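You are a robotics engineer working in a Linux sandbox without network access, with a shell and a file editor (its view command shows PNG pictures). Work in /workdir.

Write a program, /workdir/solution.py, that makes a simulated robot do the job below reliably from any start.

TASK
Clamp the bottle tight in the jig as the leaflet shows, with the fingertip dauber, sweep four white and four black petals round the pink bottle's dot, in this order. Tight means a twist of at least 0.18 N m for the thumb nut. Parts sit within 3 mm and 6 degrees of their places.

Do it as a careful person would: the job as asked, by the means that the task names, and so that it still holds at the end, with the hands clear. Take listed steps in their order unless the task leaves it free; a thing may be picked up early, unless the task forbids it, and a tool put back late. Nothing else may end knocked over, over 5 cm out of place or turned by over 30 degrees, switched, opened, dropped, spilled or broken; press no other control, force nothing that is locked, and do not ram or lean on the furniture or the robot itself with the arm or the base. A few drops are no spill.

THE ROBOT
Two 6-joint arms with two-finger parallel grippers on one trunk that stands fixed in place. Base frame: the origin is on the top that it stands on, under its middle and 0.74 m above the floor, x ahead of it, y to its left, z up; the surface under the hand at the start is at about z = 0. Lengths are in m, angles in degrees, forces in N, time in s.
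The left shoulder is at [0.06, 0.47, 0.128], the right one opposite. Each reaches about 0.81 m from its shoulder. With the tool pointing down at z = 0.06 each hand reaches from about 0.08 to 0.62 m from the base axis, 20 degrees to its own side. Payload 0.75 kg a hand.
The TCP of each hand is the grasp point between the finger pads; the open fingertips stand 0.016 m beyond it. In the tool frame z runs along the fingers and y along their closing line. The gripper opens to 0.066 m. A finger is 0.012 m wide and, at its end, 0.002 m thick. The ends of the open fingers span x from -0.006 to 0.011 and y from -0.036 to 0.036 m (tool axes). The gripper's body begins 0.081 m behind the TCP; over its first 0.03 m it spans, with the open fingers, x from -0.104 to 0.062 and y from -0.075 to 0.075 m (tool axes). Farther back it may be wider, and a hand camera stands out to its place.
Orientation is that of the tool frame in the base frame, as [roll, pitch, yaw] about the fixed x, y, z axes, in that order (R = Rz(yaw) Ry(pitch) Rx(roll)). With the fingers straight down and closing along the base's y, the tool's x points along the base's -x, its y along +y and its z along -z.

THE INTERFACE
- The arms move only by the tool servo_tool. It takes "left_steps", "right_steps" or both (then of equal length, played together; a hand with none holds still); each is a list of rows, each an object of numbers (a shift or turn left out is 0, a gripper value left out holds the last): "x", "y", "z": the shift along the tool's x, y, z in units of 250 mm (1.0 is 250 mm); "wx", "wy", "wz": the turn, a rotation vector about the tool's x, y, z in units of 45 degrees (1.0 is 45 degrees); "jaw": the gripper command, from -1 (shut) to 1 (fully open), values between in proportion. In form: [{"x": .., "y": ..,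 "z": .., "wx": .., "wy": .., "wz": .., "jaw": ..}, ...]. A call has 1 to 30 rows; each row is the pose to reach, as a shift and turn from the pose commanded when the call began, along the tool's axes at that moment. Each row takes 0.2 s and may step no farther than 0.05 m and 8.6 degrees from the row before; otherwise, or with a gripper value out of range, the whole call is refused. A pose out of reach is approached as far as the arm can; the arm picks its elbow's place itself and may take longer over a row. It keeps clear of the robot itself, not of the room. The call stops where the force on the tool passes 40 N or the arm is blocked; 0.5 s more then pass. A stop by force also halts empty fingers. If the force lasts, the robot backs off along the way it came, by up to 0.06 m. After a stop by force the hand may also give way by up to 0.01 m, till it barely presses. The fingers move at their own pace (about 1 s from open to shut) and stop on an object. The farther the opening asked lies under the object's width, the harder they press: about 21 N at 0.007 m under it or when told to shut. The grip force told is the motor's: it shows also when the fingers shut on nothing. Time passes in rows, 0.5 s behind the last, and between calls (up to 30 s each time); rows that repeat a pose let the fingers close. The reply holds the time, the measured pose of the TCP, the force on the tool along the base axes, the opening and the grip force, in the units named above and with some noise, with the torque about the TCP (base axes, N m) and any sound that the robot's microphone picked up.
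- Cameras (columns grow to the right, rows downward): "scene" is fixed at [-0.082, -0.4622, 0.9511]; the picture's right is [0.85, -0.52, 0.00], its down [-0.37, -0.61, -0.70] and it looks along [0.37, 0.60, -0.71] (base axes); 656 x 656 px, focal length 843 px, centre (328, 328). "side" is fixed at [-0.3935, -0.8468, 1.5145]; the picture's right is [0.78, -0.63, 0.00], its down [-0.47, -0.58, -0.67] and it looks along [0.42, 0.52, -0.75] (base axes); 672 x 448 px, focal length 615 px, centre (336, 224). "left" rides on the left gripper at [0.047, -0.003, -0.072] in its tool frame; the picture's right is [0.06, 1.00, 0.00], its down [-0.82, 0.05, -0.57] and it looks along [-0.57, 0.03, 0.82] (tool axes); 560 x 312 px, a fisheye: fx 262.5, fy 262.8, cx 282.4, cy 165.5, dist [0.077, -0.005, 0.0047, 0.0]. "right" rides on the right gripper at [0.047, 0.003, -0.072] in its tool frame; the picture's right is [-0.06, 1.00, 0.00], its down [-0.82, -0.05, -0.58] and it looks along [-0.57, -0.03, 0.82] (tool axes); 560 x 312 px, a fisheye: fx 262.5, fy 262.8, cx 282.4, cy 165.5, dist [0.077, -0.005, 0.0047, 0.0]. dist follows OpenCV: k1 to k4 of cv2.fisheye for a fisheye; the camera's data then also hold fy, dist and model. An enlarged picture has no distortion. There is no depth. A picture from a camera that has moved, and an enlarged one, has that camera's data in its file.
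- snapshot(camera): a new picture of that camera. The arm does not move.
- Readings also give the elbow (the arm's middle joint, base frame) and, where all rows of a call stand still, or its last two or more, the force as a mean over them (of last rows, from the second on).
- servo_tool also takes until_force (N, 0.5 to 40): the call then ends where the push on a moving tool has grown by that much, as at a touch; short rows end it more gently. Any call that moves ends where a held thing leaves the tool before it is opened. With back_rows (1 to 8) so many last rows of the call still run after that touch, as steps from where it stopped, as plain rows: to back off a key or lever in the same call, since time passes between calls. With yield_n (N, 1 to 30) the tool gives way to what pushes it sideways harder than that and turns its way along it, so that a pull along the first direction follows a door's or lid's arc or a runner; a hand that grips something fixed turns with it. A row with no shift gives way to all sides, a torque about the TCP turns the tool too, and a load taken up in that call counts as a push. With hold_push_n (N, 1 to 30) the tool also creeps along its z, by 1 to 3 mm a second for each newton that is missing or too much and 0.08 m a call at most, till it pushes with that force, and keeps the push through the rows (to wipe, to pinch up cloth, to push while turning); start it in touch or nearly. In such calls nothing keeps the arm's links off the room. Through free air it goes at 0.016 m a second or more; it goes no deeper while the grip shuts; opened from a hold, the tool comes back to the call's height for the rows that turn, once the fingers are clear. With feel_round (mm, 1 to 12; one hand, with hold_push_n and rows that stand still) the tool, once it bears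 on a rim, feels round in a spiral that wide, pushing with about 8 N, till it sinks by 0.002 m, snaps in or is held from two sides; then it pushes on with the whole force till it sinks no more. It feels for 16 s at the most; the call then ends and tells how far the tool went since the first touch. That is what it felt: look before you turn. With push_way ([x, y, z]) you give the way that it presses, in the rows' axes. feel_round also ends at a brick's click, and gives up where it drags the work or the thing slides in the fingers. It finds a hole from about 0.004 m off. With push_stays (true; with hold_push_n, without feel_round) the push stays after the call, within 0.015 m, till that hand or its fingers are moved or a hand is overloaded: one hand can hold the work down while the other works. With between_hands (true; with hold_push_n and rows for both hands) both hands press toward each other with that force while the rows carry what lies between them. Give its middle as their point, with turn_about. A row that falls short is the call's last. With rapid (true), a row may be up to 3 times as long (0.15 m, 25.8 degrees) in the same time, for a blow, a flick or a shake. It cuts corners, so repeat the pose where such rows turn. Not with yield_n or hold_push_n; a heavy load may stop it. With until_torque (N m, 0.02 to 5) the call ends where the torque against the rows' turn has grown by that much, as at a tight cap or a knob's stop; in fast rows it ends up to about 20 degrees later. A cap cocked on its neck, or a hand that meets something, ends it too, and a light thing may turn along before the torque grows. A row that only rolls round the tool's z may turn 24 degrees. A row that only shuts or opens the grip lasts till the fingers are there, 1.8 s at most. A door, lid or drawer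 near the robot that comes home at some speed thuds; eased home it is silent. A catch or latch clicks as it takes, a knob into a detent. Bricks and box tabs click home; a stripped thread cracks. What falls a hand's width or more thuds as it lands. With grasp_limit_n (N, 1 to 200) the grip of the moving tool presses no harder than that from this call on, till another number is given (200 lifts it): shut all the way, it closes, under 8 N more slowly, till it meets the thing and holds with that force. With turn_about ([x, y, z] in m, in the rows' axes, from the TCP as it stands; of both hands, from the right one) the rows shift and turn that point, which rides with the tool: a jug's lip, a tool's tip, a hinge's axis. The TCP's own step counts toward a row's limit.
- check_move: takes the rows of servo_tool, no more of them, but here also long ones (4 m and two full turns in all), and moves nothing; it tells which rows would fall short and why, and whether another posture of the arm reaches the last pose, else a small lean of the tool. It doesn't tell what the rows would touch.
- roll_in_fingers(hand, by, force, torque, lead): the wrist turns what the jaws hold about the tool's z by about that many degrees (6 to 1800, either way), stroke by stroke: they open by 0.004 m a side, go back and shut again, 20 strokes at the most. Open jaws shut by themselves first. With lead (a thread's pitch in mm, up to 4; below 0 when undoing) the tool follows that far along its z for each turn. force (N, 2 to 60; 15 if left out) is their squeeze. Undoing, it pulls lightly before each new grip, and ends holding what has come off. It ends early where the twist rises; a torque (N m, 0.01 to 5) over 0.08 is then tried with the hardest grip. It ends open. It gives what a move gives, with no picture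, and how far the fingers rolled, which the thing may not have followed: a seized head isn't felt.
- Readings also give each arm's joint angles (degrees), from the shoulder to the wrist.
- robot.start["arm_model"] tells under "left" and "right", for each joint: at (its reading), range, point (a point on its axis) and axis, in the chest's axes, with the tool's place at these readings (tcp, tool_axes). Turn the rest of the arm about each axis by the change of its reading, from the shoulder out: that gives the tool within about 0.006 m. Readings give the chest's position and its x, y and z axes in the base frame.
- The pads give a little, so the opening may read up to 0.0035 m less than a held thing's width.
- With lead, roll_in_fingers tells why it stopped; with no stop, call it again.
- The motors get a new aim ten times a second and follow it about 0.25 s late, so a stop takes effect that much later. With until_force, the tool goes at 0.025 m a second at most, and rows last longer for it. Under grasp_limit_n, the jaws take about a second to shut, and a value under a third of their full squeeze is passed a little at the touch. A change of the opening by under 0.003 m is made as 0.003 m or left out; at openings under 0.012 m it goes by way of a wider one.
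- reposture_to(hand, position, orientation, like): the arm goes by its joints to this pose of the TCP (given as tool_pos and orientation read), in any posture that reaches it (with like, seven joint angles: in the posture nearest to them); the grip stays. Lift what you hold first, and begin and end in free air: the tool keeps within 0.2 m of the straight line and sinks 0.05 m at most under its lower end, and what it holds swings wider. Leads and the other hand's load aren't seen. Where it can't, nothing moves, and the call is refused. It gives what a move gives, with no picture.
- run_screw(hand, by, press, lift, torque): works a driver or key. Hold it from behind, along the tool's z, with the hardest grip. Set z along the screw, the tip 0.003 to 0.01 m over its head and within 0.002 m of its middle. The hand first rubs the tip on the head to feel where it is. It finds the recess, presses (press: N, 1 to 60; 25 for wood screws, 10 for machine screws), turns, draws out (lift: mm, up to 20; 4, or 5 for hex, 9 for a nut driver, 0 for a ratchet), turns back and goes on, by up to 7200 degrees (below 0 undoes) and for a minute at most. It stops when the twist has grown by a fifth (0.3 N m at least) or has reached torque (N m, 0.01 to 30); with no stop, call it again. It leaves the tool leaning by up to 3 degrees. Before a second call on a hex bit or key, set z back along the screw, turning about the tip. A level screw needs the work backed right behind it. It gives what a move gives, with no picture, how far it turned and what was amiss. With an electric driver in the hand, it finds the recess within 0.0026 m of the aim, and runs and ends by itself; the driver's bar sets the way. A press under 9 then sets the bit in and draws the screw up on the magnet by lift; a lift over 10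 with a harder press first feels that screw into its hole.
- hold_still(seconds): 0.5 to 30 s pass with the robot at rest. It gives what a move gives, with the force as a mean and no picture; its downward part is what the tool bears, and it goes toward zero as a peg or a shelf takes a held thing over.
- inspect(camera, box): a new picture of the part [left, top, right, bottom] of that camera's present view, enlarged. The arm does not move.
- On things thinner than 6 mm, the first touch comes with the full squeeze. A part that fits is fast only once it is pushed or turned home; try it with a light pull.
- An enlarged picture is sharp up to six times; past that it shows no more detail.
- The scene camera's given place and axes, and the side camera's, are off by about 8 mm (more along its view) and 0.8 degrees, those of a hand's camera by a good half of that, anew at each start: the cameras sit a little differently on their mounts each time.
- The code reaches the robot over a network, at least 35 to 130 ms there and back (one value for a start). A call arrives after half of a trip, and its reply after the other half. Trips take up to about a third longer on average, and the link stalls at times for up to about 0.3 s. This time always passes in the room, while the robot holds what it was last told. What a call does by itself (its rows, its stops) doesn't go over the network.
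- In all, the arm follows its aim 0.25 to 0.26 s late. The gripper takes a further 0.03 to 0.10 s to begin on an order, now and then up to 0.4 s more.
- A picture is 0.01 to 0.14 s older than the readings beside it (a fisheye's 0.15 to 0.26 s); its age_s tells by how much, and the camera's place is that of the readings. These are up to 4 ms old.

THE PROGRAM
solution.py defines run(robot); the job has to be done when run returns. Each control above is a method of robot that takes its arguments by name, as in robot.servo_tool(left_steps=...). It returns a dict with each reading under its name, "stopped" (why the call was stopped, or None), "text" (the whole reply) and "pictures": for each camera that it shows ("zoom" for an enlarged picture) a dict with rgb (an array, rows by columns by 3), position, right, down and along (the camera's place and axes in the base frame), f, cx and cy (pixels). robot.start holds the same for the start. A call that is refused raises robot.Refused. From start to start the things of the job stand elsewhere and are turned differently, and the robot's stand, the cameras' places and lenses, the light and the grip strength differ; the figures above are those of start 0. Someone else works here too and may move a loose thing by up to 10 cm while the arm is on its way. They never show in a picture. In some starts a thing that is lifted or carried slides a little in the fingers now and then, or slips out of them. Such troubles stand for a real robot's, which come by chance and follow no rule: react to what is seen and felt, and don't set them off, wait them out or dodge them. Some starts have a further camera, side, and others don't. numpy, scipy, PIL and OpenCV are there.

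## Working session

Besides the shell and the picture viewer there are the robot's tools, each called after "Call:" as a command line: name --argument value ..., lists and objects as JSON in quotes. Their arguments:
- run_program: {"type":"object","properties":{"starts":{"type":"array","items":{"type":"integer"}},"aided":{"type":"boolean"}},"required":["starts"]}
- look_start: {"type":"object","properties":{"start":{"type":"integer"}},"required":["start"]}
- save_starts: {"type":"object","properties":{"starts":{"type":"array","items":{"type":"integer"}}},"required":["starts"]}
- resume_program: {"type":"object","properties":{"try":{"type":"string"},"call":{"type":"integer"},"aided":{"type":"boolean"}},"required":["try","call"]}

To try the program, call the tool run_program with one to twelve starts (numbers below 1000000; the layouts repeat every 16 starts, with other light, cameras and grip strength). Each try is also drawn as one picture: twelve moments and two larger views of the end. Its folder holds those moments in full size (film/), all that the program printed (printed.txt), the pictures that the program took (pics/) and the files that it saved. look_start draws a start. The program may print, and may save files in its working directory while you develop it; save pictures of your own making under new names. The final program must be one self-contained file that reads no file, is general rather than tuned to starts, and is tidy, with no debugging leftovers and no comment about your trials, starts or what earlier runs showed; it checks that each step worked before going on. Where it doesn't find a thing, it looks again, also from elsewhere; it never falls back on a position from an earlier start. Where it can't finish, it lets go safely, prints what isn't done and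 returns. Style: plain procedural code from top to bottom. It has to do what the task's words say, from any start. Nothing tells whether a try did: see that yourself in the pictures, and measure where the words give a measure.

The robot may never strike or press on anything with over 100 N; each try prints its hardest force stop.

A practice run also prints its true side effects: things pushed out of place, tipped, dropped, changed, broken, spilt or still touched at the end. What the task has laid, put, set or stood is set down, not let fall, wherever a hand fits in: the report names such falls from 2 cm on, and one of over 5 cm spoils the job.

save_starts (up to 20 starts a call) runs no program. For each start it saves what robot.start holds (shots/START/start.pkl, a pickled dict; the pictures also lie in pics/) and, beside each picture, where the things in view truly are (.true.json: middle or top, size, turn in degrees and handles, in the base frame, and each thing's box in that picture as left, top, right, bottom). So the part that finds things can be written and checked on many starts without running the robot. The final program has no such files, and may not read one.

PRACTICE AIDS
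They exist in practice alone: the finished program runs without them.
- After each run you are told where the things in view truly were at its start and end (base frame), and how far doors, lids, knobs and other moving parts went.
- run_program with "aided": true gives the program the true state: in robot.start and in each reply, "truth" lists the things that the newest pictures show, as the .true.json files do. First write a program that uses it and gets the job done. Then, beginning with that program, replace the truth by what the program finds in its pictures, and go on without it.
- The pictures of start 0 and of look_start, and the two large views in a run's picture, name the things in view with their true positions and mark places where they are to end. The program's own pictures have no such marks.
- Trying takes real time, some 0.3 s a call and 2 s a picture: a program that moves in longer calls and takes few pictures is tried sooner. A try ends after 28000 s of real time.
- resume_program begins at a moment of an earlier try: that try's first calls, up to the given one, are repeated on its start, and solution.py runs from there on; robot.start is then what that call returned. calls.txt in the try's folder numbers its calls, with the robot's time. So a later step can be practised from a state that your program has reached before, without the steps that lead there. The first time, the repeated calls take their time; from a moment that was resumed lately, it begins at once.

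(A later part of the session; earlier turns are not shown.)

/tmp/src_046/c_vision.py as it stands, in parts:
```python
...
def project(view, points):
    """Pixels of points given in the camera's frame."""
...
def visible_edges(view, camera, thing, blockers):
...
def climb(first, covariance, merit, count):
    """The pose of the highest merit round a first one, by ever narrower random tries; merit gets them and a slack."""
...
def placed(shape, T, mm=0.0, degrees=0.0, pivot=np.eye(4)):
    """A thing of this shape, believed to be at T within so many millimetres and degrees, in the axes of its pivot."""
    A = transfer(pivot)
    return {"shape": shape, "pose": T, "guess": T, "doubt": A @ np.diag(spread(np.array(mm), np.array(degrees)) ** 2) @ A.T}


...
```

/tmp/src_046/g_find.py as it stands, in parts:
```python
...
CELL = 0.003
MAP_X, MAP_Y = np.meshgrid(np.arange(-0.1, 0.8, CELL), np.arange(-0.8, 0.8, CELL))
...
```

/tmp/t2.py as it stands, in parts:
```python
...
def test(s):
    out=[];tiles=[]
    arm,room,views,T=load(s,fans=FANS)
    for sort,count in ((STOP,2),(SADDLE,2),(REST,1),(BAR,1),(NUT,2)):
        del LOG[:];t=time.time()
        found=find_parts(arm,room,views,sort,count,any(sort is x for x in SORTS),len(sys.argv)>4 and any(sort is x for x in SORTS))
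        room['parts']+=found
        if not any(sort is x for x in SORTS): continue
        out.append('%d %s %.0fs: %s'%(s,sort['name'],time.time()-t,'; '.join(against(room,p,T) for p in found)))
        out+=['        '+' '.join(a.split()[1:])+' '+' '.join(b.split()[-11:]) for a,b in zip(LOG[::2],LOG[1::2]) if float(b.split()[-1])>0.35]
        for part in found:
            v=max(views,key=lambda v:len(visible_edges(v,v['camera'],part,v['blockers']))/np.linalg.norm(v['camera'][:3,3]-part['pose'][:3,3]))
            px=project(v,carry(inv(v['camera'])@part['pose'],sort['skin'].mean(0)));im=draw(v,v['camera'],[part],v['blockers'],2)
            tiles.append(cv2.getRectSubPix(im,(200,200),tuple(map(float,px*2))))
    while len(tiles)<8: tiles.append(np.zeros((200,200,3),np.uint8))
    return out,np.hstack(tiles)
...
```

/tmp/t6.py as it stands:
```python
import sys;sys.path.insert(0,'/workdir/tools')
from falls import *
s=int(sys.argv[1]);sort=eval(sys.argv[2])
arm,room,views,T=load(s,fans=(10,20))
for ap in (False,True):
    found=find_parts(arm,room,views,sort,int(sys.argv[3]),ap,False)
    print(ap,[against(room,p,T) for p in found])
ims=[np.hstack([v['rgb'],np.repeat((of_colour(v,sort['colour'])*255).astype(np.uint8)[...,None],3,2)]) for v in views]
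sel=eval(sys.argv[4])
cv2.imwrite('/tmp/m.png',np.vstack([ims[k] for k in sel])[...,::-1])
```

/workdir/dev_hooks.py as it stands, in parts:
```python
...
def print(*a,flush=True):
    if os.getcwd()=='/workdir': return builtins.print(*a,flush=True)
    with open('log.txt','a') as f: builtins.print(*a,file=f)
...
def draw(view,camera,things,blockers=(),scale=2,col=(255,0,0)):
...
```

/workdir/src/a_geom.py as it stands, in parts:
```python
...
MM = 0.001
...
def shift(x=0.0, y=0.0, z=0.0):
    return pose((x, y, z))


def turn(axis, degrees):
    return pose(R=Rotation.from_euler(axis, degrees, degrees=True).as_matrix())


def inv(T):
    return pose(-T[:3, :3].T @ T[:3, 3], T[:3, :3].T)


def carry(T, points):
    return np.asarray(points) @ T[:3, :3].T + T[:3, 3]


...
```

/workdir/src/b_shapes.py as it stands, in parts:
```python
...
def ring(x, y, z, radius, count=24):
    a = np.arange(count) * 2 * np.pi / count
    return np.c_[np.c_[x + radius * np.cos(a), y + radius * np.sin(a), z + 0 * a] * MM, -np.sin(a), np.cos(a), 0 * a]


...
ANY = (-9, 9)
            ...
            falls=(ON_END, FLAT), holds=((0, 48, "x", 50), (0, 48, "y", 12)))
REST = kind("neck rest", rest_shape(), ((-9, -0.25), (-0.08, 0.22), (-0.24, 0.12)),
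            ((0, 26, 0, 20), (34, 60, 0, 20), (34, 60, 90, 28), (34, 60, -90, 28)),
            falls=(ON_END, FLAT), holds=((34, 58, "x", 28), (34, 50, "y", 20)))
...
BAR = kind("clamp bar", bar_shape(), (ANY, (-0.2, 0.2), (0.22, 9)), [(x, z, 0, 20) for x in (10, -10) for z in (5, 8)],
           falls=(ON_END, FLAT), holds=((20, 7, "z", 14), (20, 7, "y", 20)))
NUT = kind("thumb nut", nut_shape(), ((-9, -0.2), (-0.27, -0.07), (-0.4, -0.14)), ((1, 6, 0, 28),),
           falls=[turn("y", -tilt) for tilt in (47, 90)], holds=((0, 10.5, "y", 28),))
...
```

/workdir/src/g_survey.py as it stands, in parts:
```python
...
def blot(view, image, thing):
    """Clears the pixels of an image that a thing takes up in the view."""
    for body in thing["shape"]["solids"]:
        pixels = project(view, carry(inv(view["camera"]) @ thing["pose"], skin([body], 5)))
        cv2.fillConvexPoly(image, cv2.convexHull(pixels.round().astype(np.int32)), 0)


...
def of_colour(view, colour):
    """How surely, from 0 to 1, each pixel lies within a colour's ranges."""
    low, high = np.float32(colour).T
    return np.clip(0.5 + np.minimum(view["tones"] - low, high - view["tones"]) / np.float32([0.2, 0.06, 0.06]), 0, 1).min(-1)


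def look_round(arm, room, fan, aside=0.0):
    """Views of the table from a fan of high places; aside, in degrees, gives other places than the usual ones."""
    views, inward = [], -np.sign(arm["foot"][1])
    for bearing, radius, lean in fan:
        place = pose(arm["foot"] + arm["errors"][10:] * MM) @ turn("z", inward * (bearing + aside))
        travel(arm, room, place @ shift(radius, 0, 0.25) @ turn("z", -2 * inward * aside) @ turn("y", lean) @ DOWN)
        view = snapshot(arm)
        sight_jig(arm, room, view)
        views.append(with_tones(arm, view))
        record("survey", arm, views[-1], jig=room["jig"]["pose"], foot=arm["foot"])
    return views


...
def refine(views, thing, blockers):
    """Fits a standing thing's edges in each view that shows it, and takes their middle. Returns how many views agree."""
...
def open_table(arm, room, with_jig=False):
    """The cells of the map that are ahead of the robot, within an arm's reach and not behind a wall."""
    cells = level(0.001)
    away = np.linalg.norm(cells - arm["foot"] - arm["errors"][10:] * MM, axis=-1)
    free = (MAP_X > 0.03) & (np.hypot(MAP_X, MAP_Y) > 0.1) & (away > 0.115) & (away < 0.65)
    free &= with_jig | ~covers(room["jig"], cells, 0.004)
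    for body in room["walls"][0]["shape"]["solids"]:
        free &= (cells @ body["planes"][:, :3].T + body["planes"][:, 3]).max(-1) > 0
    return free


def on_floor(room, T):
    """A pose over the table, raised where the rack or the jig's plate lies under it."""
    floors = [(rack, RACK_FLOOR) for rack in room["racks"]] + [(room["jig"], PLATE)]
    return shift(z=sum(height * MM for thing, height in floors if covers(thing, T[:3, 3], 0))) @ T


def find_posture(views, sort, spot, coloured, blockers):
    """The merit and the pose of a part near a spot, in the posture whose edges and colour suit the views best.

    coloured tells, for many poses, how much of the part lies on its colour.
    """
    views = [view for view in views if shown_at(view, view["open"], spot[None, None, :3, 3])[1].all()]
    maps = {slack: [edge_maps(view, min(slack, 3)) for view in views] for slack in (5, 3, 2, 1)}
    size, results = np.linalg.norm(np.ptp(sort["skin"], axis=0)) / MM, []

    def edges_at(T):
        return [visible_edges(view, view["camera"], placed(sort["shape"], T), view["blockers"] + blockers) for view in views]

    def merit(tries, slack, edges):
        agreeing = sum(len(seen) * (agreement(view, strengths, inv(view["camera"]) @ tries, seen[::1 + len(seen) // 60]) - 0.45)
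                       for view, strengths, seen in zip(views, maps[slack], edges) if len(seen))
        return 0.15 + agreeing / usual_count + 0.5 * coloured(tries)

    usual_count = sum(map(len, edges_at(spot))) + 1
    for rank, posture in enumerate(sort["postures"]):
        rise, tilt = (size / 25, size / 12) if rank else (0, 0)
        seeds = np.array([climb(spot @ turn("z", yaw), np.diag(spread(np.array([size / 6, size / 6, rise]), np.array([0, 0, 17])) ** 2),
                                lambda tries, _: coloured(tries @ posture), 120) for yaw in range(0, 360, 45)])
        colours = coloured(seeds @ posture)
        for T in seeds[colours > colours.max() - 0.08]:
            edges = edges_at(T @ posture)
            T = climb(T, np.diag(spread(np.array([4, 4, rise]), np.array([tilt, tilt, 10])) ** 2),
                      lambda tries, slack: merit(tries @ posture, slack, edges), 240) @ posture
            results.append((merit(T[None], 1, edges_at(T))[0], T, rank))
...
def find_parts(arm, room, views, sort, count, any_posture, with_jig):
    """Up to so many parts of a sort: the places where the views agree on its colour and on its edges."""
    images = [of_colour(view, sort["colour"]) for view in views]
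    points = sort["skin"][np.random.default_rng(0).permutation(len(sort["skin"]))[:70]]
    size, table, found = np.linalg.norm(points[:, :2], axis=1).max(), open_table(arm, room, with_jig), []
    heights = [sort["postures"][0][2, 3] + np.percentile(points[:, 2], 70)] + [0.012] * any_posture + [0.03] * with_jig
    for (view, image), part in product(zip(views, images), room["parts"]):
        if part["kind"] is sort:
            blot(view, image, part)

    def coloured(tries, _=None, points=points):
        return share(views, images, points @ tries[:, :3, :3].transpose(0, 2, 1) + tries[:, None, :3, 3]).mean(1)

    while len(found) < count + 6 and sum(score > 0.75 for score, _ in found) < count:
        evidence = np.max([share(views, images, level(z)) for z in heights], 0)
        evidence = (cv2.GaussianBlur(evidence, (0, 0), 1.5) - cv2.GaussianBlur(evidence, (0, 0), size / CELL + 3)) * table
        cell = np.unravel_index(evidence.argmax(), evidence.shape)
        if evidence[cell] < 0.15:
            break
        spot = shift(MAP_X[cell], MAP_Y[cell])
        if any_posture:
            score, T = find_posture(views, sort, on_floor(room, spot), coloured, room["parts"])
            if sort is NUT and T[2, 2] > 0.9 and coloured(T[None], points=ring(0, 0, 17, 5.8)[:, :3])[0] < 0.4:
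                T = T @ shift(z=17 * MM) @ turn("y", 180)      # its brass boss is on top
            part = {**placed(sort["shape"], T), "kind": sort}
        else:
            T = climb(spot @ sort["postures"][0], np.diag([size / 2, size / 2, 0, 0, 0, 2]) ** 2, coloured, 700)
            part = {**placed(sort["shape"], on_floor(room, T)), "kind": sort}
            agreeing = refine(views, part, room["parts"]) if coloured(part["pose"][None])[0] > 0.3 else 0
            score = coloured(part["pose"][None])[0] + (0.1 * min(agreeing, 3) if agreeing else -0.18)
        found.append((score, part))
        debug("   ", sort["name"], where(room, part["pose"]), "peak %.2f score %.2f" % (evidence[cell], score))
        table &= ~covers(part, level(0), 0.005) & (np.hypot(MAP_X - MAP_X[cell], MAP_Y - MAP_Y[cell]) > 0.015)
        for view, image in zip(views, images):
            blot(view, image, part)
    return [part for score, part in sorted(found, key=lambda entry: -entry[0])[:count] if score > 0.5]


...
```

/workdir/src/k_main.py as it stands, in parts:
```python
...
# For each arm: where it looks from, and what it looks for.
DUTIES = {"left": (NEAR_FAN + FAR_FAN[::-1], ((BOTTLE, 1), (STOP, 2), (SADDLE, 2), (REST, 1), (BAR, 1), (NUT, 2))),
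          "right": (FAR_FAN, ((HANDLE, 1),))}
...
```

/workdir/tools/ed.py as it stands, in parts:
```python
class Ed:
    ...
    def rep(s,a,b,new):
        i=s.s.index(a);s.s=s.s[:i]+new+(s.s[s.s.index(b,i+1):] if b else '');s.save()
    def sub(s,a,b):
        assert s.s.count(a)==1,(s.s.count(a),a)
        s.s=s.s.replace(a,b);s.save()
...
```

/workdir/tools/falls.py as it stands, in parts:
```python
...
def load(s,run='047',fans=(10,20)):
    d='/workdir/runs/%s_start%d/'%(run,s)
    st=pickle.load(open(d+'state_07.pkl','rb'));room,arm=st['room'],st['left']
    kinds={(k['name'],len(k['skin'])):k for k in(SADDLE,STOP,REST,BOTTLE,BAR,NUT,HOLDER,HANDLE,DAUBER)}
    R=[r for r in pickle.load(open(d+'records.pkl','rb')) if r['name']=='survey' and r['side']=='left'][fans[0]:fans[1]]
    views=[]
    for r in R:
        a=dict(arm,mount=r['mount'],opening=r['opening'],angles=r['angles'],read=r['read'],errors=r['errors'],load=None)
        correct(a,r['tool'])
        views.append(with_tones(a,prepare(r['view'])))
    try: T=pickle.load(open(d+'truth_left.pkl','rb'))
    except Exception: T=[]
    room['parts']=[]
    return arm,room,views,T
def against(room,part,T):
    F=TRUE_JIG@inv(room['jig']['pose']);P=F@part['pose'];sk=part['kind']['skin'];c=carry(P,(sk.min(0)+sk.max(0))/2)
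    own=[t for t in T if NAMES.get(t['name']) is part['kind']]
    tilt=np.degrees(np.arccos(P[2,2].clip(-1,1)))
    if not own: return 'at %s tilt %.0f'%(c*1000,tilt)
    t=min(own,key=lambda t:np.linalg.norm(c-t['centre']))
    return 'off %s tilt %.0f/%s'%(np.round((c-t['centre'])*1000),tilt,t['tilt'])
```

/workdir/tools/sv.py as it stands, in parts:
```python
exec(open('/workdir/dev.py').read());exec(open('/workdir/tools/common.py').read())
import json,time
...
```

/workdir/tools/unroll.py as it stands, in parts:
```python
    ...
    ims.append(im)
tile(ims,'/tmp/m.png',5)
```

```bash
cd /workdir; cat > /tmp/t8.py <<'E'
import sys;sys.path.insert(0,'/workdir/tools')
from falls import *
LOG=[]
S.debug=lambda *a:LOG.append(' '.join(map(str,a)))
plain=S.of_colour
def dark(view,colour):
    depth = cv2.morphologyEx(view["tones"][..., 0], cv2.MORPH_BLACKHAT, np.ones((71, 71)))
    return plain(view,colour)*np.clip((depth - 0.15) / 0.15, 0, 1)
def test(a):
    run,s,fans=a
    d='/workdir/runs/%s_start%d/'%(run,s)
    st=pickle.load(open(d+'state_07.pkl','rb'))
    rest=[p for p in st['room']['parts'] if p['kind']['name']=='neck rest'][0]
    arm,room,views,T=load(s,run,fans=fans)
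    out='%s %d'%(run,s)
    for f in (plain,dark):
        S.of_colour=f;del LOG[:]
        found=find_parts(arm,room,views,REST,1,False,False)
        out+=' | '+' '.join(l.split('peak')[1].replace(' score ','/') for l in LOG)+(' d%.0f'%(np.linalg.norm(found[0]['pose'][:3,3]-rest['pose'][:3,3])*1000) if found else ' NONE')
    if fans[0]:
        del LOG[:];found=find_parts(arm,room,views,REST,1,True,False)
        out+=' | ANY '+' '.join(l.split('peak')[1].replace(' score ','/') for l in LOG if 'peak' in l)+str([against(room,p,T) for p in found])
        if s==1: cv2.imwrite('/tmp/m.png',np.vstack([np.hstack([v['rgb'],np.repeat((dark(v,REST['colour'])*255).astype(np.uint8)[...,None],3,2)]) for v in (views[4],views[9])])[...,::-1])
    return out
from multiprocessing import Pool
cv2.setNumThreads(1)
print('\n'.join(Pool(2).map(test,[('046',s,(0,10)) for s in range(16,28)]+[('047',s,(0,10)) for s in (0,1,2,3,4,5,6,9)]+[('047',s,(10,20)) for s in (0,1,2,5,6,9)],1)))
E
time python3 /tmp/t8.py
```

```text
046 16 |  0.72/1.12 d0 |  0.73/1.11 d0
046 17 |  0.64/0.19  0.62/1.19 d1 |  0.67/1.18 d1
046 18 |  0.71/1.07 d0 |  0.72/1.05 d0
046 19 |  0.67/0.22  0.67/0.32  0.66/1.09 d0 |  0.68/0.28  0.68/0.22  0.66/0.99 d0
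046 20 |  0.73/1.04 d0 |  0.74/1.04 d0
046 21 |  0.67/1.10 d0 |  0.68/1.10 d0
046 22 |  0.72/1.11 d0 |  0.76/1.06 d0
046 23 |  0.74/0.91 d0 |  0.75/0.88 d0
046 24 |  0.66/1.11 d0 |  0.68/1.10 d0
046 25 |  0.64/0.29  0.63/1.16 d0 |  0.64/0.26  0.63/1.14 d0
046 26 |  0.63/1.09 d0 |  0.70/1.00 d0
046 27 |  0.68/1.11 d0 |  0.69/1.10 d0
047 0 |  0.71/1.11 d0 |  0.71/1.11 d0
047 1 |  0.64/0.34  0.63/0.15  0.60/1.20 d0 |  0.68/0.24  0.65/1.19 d0
047 2 |  0.72/1.04 d0 |  0.73/1.02 d0
047 3 |  0.64/0.31  0.63/1.13 d0 |  0.65/1.08 d0
047 4 |  0.74/0.98 d0 |  0.75/0.98 d0
047 5 |  0.66/1.09 d0 |  0.67/1.08 d0
047 6 |  0.73/1.10 d0 |  0.77/1.04 d0
047 9 |  0.67/0.33  0.57/1.14 d0 |  0.69/0.29  0.64/1.09 d0
047 0 |  0.71/1.12 d6 |  0.71/1.12 d6 | ANY  0.72/0.89['off [1. 0. 0.] tilt 0/0']
047 1 |  0.68/0.20  0.64/0.36  0.62/1.24 d21 |  0.70/0.25  0.70/1.22 d21 | ANY  0.67/0.29  0.66/0.09  0.68/0.10  0.64/0.29  0.69/0.23  0.63/0.01  0.62/0.35[]
047 2 |  0.74/0.96 d11 |  0.74/0.95 d11 | ANY  0.74/0.95['off [-0.  1.  0.] tilt 0/0']
047 5 |  0.69/1.08 d21 |  0.70/1.08 d21 | ANY  0.72/0.93['off [-0.  1.  0.] tilt 0/0']
047 6 |  0.71/0.98 d27 |  0.75/0.96 d27 | ANY  0.70/0.34  0.70/0.97['off [-0.  1.  0.] tilt 0/0']
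047 9 |  0.67/0.34  0.66/1.11 d27 |  0.68/0.30  0.67/1.09 d27 | ANY  0.67/0.79['off [-0.  1.  0.] tilt 0/0']
real	2m29.577s
user	4m29.946s
sys	0m10.473s
```

```bash
cd /workdir; cat > /tmp/e3.py <<'E'
import sys;sys.path.insert(0,'/workdir/tools')
from ed import Ed
e=Ed('g_survey.py')
e.rep('''        spot = shift(MAP_X[cell], MAP_Y[cell])
''','''        found.append((score, part))''','''        spot = shift(MAP_X[cell], MAP_Y[cell])
        T = climb(spot @ sort["postures"][0], np.diag([size / 2, size / 2, 0, 0, 0, 2]) ** 2, coloured, 700)
        part = {**placed(sort["shape"], on_floor(room, T)), "kind": sort}
        agreeing = refine(views, part, room["parts"]) if coloured(part["pose"][None])[0] > 0.3 else 0
        score = coloured(part["pose"][None])[0] + (0.1 * min(agreeing, 3) if agreeing else -0.18)
        if any_posture:
            score, T = find_posture(views, part, on_floor(room, spot), coloured, room["parts"])
            boss_up = sort is NUT and T[2, 2] > 0.9 and coloured(T[None], points=ring(0, 0, 17, 5.8)[:, :3])[0] < 0.4
            part["pose"] = T @ shift(z=17 * MM) @ turn("y", 180) if boss_up else T
''')
e.sub('''def find_posture(views, sort, spot, coloured, blockers):
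    """The merit and the pose of a part near a spot, in the posture whose edges and colour suit the views best.
''','''def find_posture(views, part, spot, coloured, blockers):
    """The merit and the pose of a part near a spot: its present one, or a posture whose edges and colour suit the views better.
''')
e.sub('''    size, results = np.linalg.norm(np.ptp(sort["skin"], axis=0)) / MM, []
''','''    sort = part["kind"]
    size = np.linalg.norm(np.ptp(sort["skin"], axis=0)) / MM
''')
e.sub('''    for rank, posture in enumerate(sort["postures"]):
        rise, tilt''','''    results = [(merit(part["pose"][None], 1, edges_at(part["pose"]))[0], part["pose"], -1)]
    for rank, posture in enumerate(sort["postures"]):
        rise, tilt''')
e.sub('''def look_round(''','''def dark_spots(view):
    """How surely, from 0 to 1, each pixel is darker than what lies round it, which broad shadows on the wood are not."""
    return np.clip(cv2.morphologyEx(view["tones"][..., 0], cv2.MORPH_BLACKHAT, np.ones((71, 71))) / 0.15 - 1, 0, 1)


def look_round(''')
e.sub('''    images = [of_colour(view, sort["colour"]) for view in views]
''','''    images = [of_colour(view, sort["colour"]) * (dark_spots(view) if sort is REST else 1) for view in views]
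''')
E
python3 /tmp/e3.py && ./build.sh tools/common.py && python3 /tmp/t6.py 1 REST 1 "(4,9)" | cut -c1-150
```

```text
    neck rest [-60.75 490.16  -0.    -0.     0.     0.6 ] peak 0.70 score 0.25
    neck rest [ 167.2   454.89   -0.     -0.     -0.   -153.15] peak 0.70 score 1.22
False ['off [ 1.  1. -0.] tilt 0/0']
      postures {1: 0.29, 2: 0.12, 0: 0.05, -1: 0.02}
    neck rest [178.71  48.92  41.42  44.95 -97.94  75.87] peak 0.67 score 0.29
      postures {1: 0.09, 2: 0.06, 0: -0.03, -1: -0.07}
    neck rest [ -33.22  485.12   29.19    6.87 -105.9   -13.91] peak 0.66 score 0.09
      postures {2: 0.1, 1: -0.01, 0: -0.09, -1: -0.18}
    neck rest [ 84.51 450.6   34.3   35.28 138.26 108.03] peak 0.68 score 0.10
      postures {2: 0.29, 1: 0.12, 0: 0.06, -1: -0.22}
    neck rest [ 169.    445.58   15.96   10.73 -120.49  -90.02] peak 0.64 score 0.29
      postures {1: 0.23, 2: 0.17, 0: 0.17, -1: 0.06}
    neck rest [196.65 453.89  29.16 -79.53 -55.93 -88.54] peak 0.69 score 0.23
      postures {1: 0.01, 0: -0.09, -1: -0.13, 2: -0.18}
    neck rest [-105.56  435.82   36.79  -14.5   -99.86  -69.83] peak 0.63 score 0.01
      postures {2: 0.35, 1: 0.3, 0: 0.21, -1: 0.12}
    neck rest [291.93 346.68  22.85  87.54  76.71  23.67] peak 0.62 score 0.35
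True []
```

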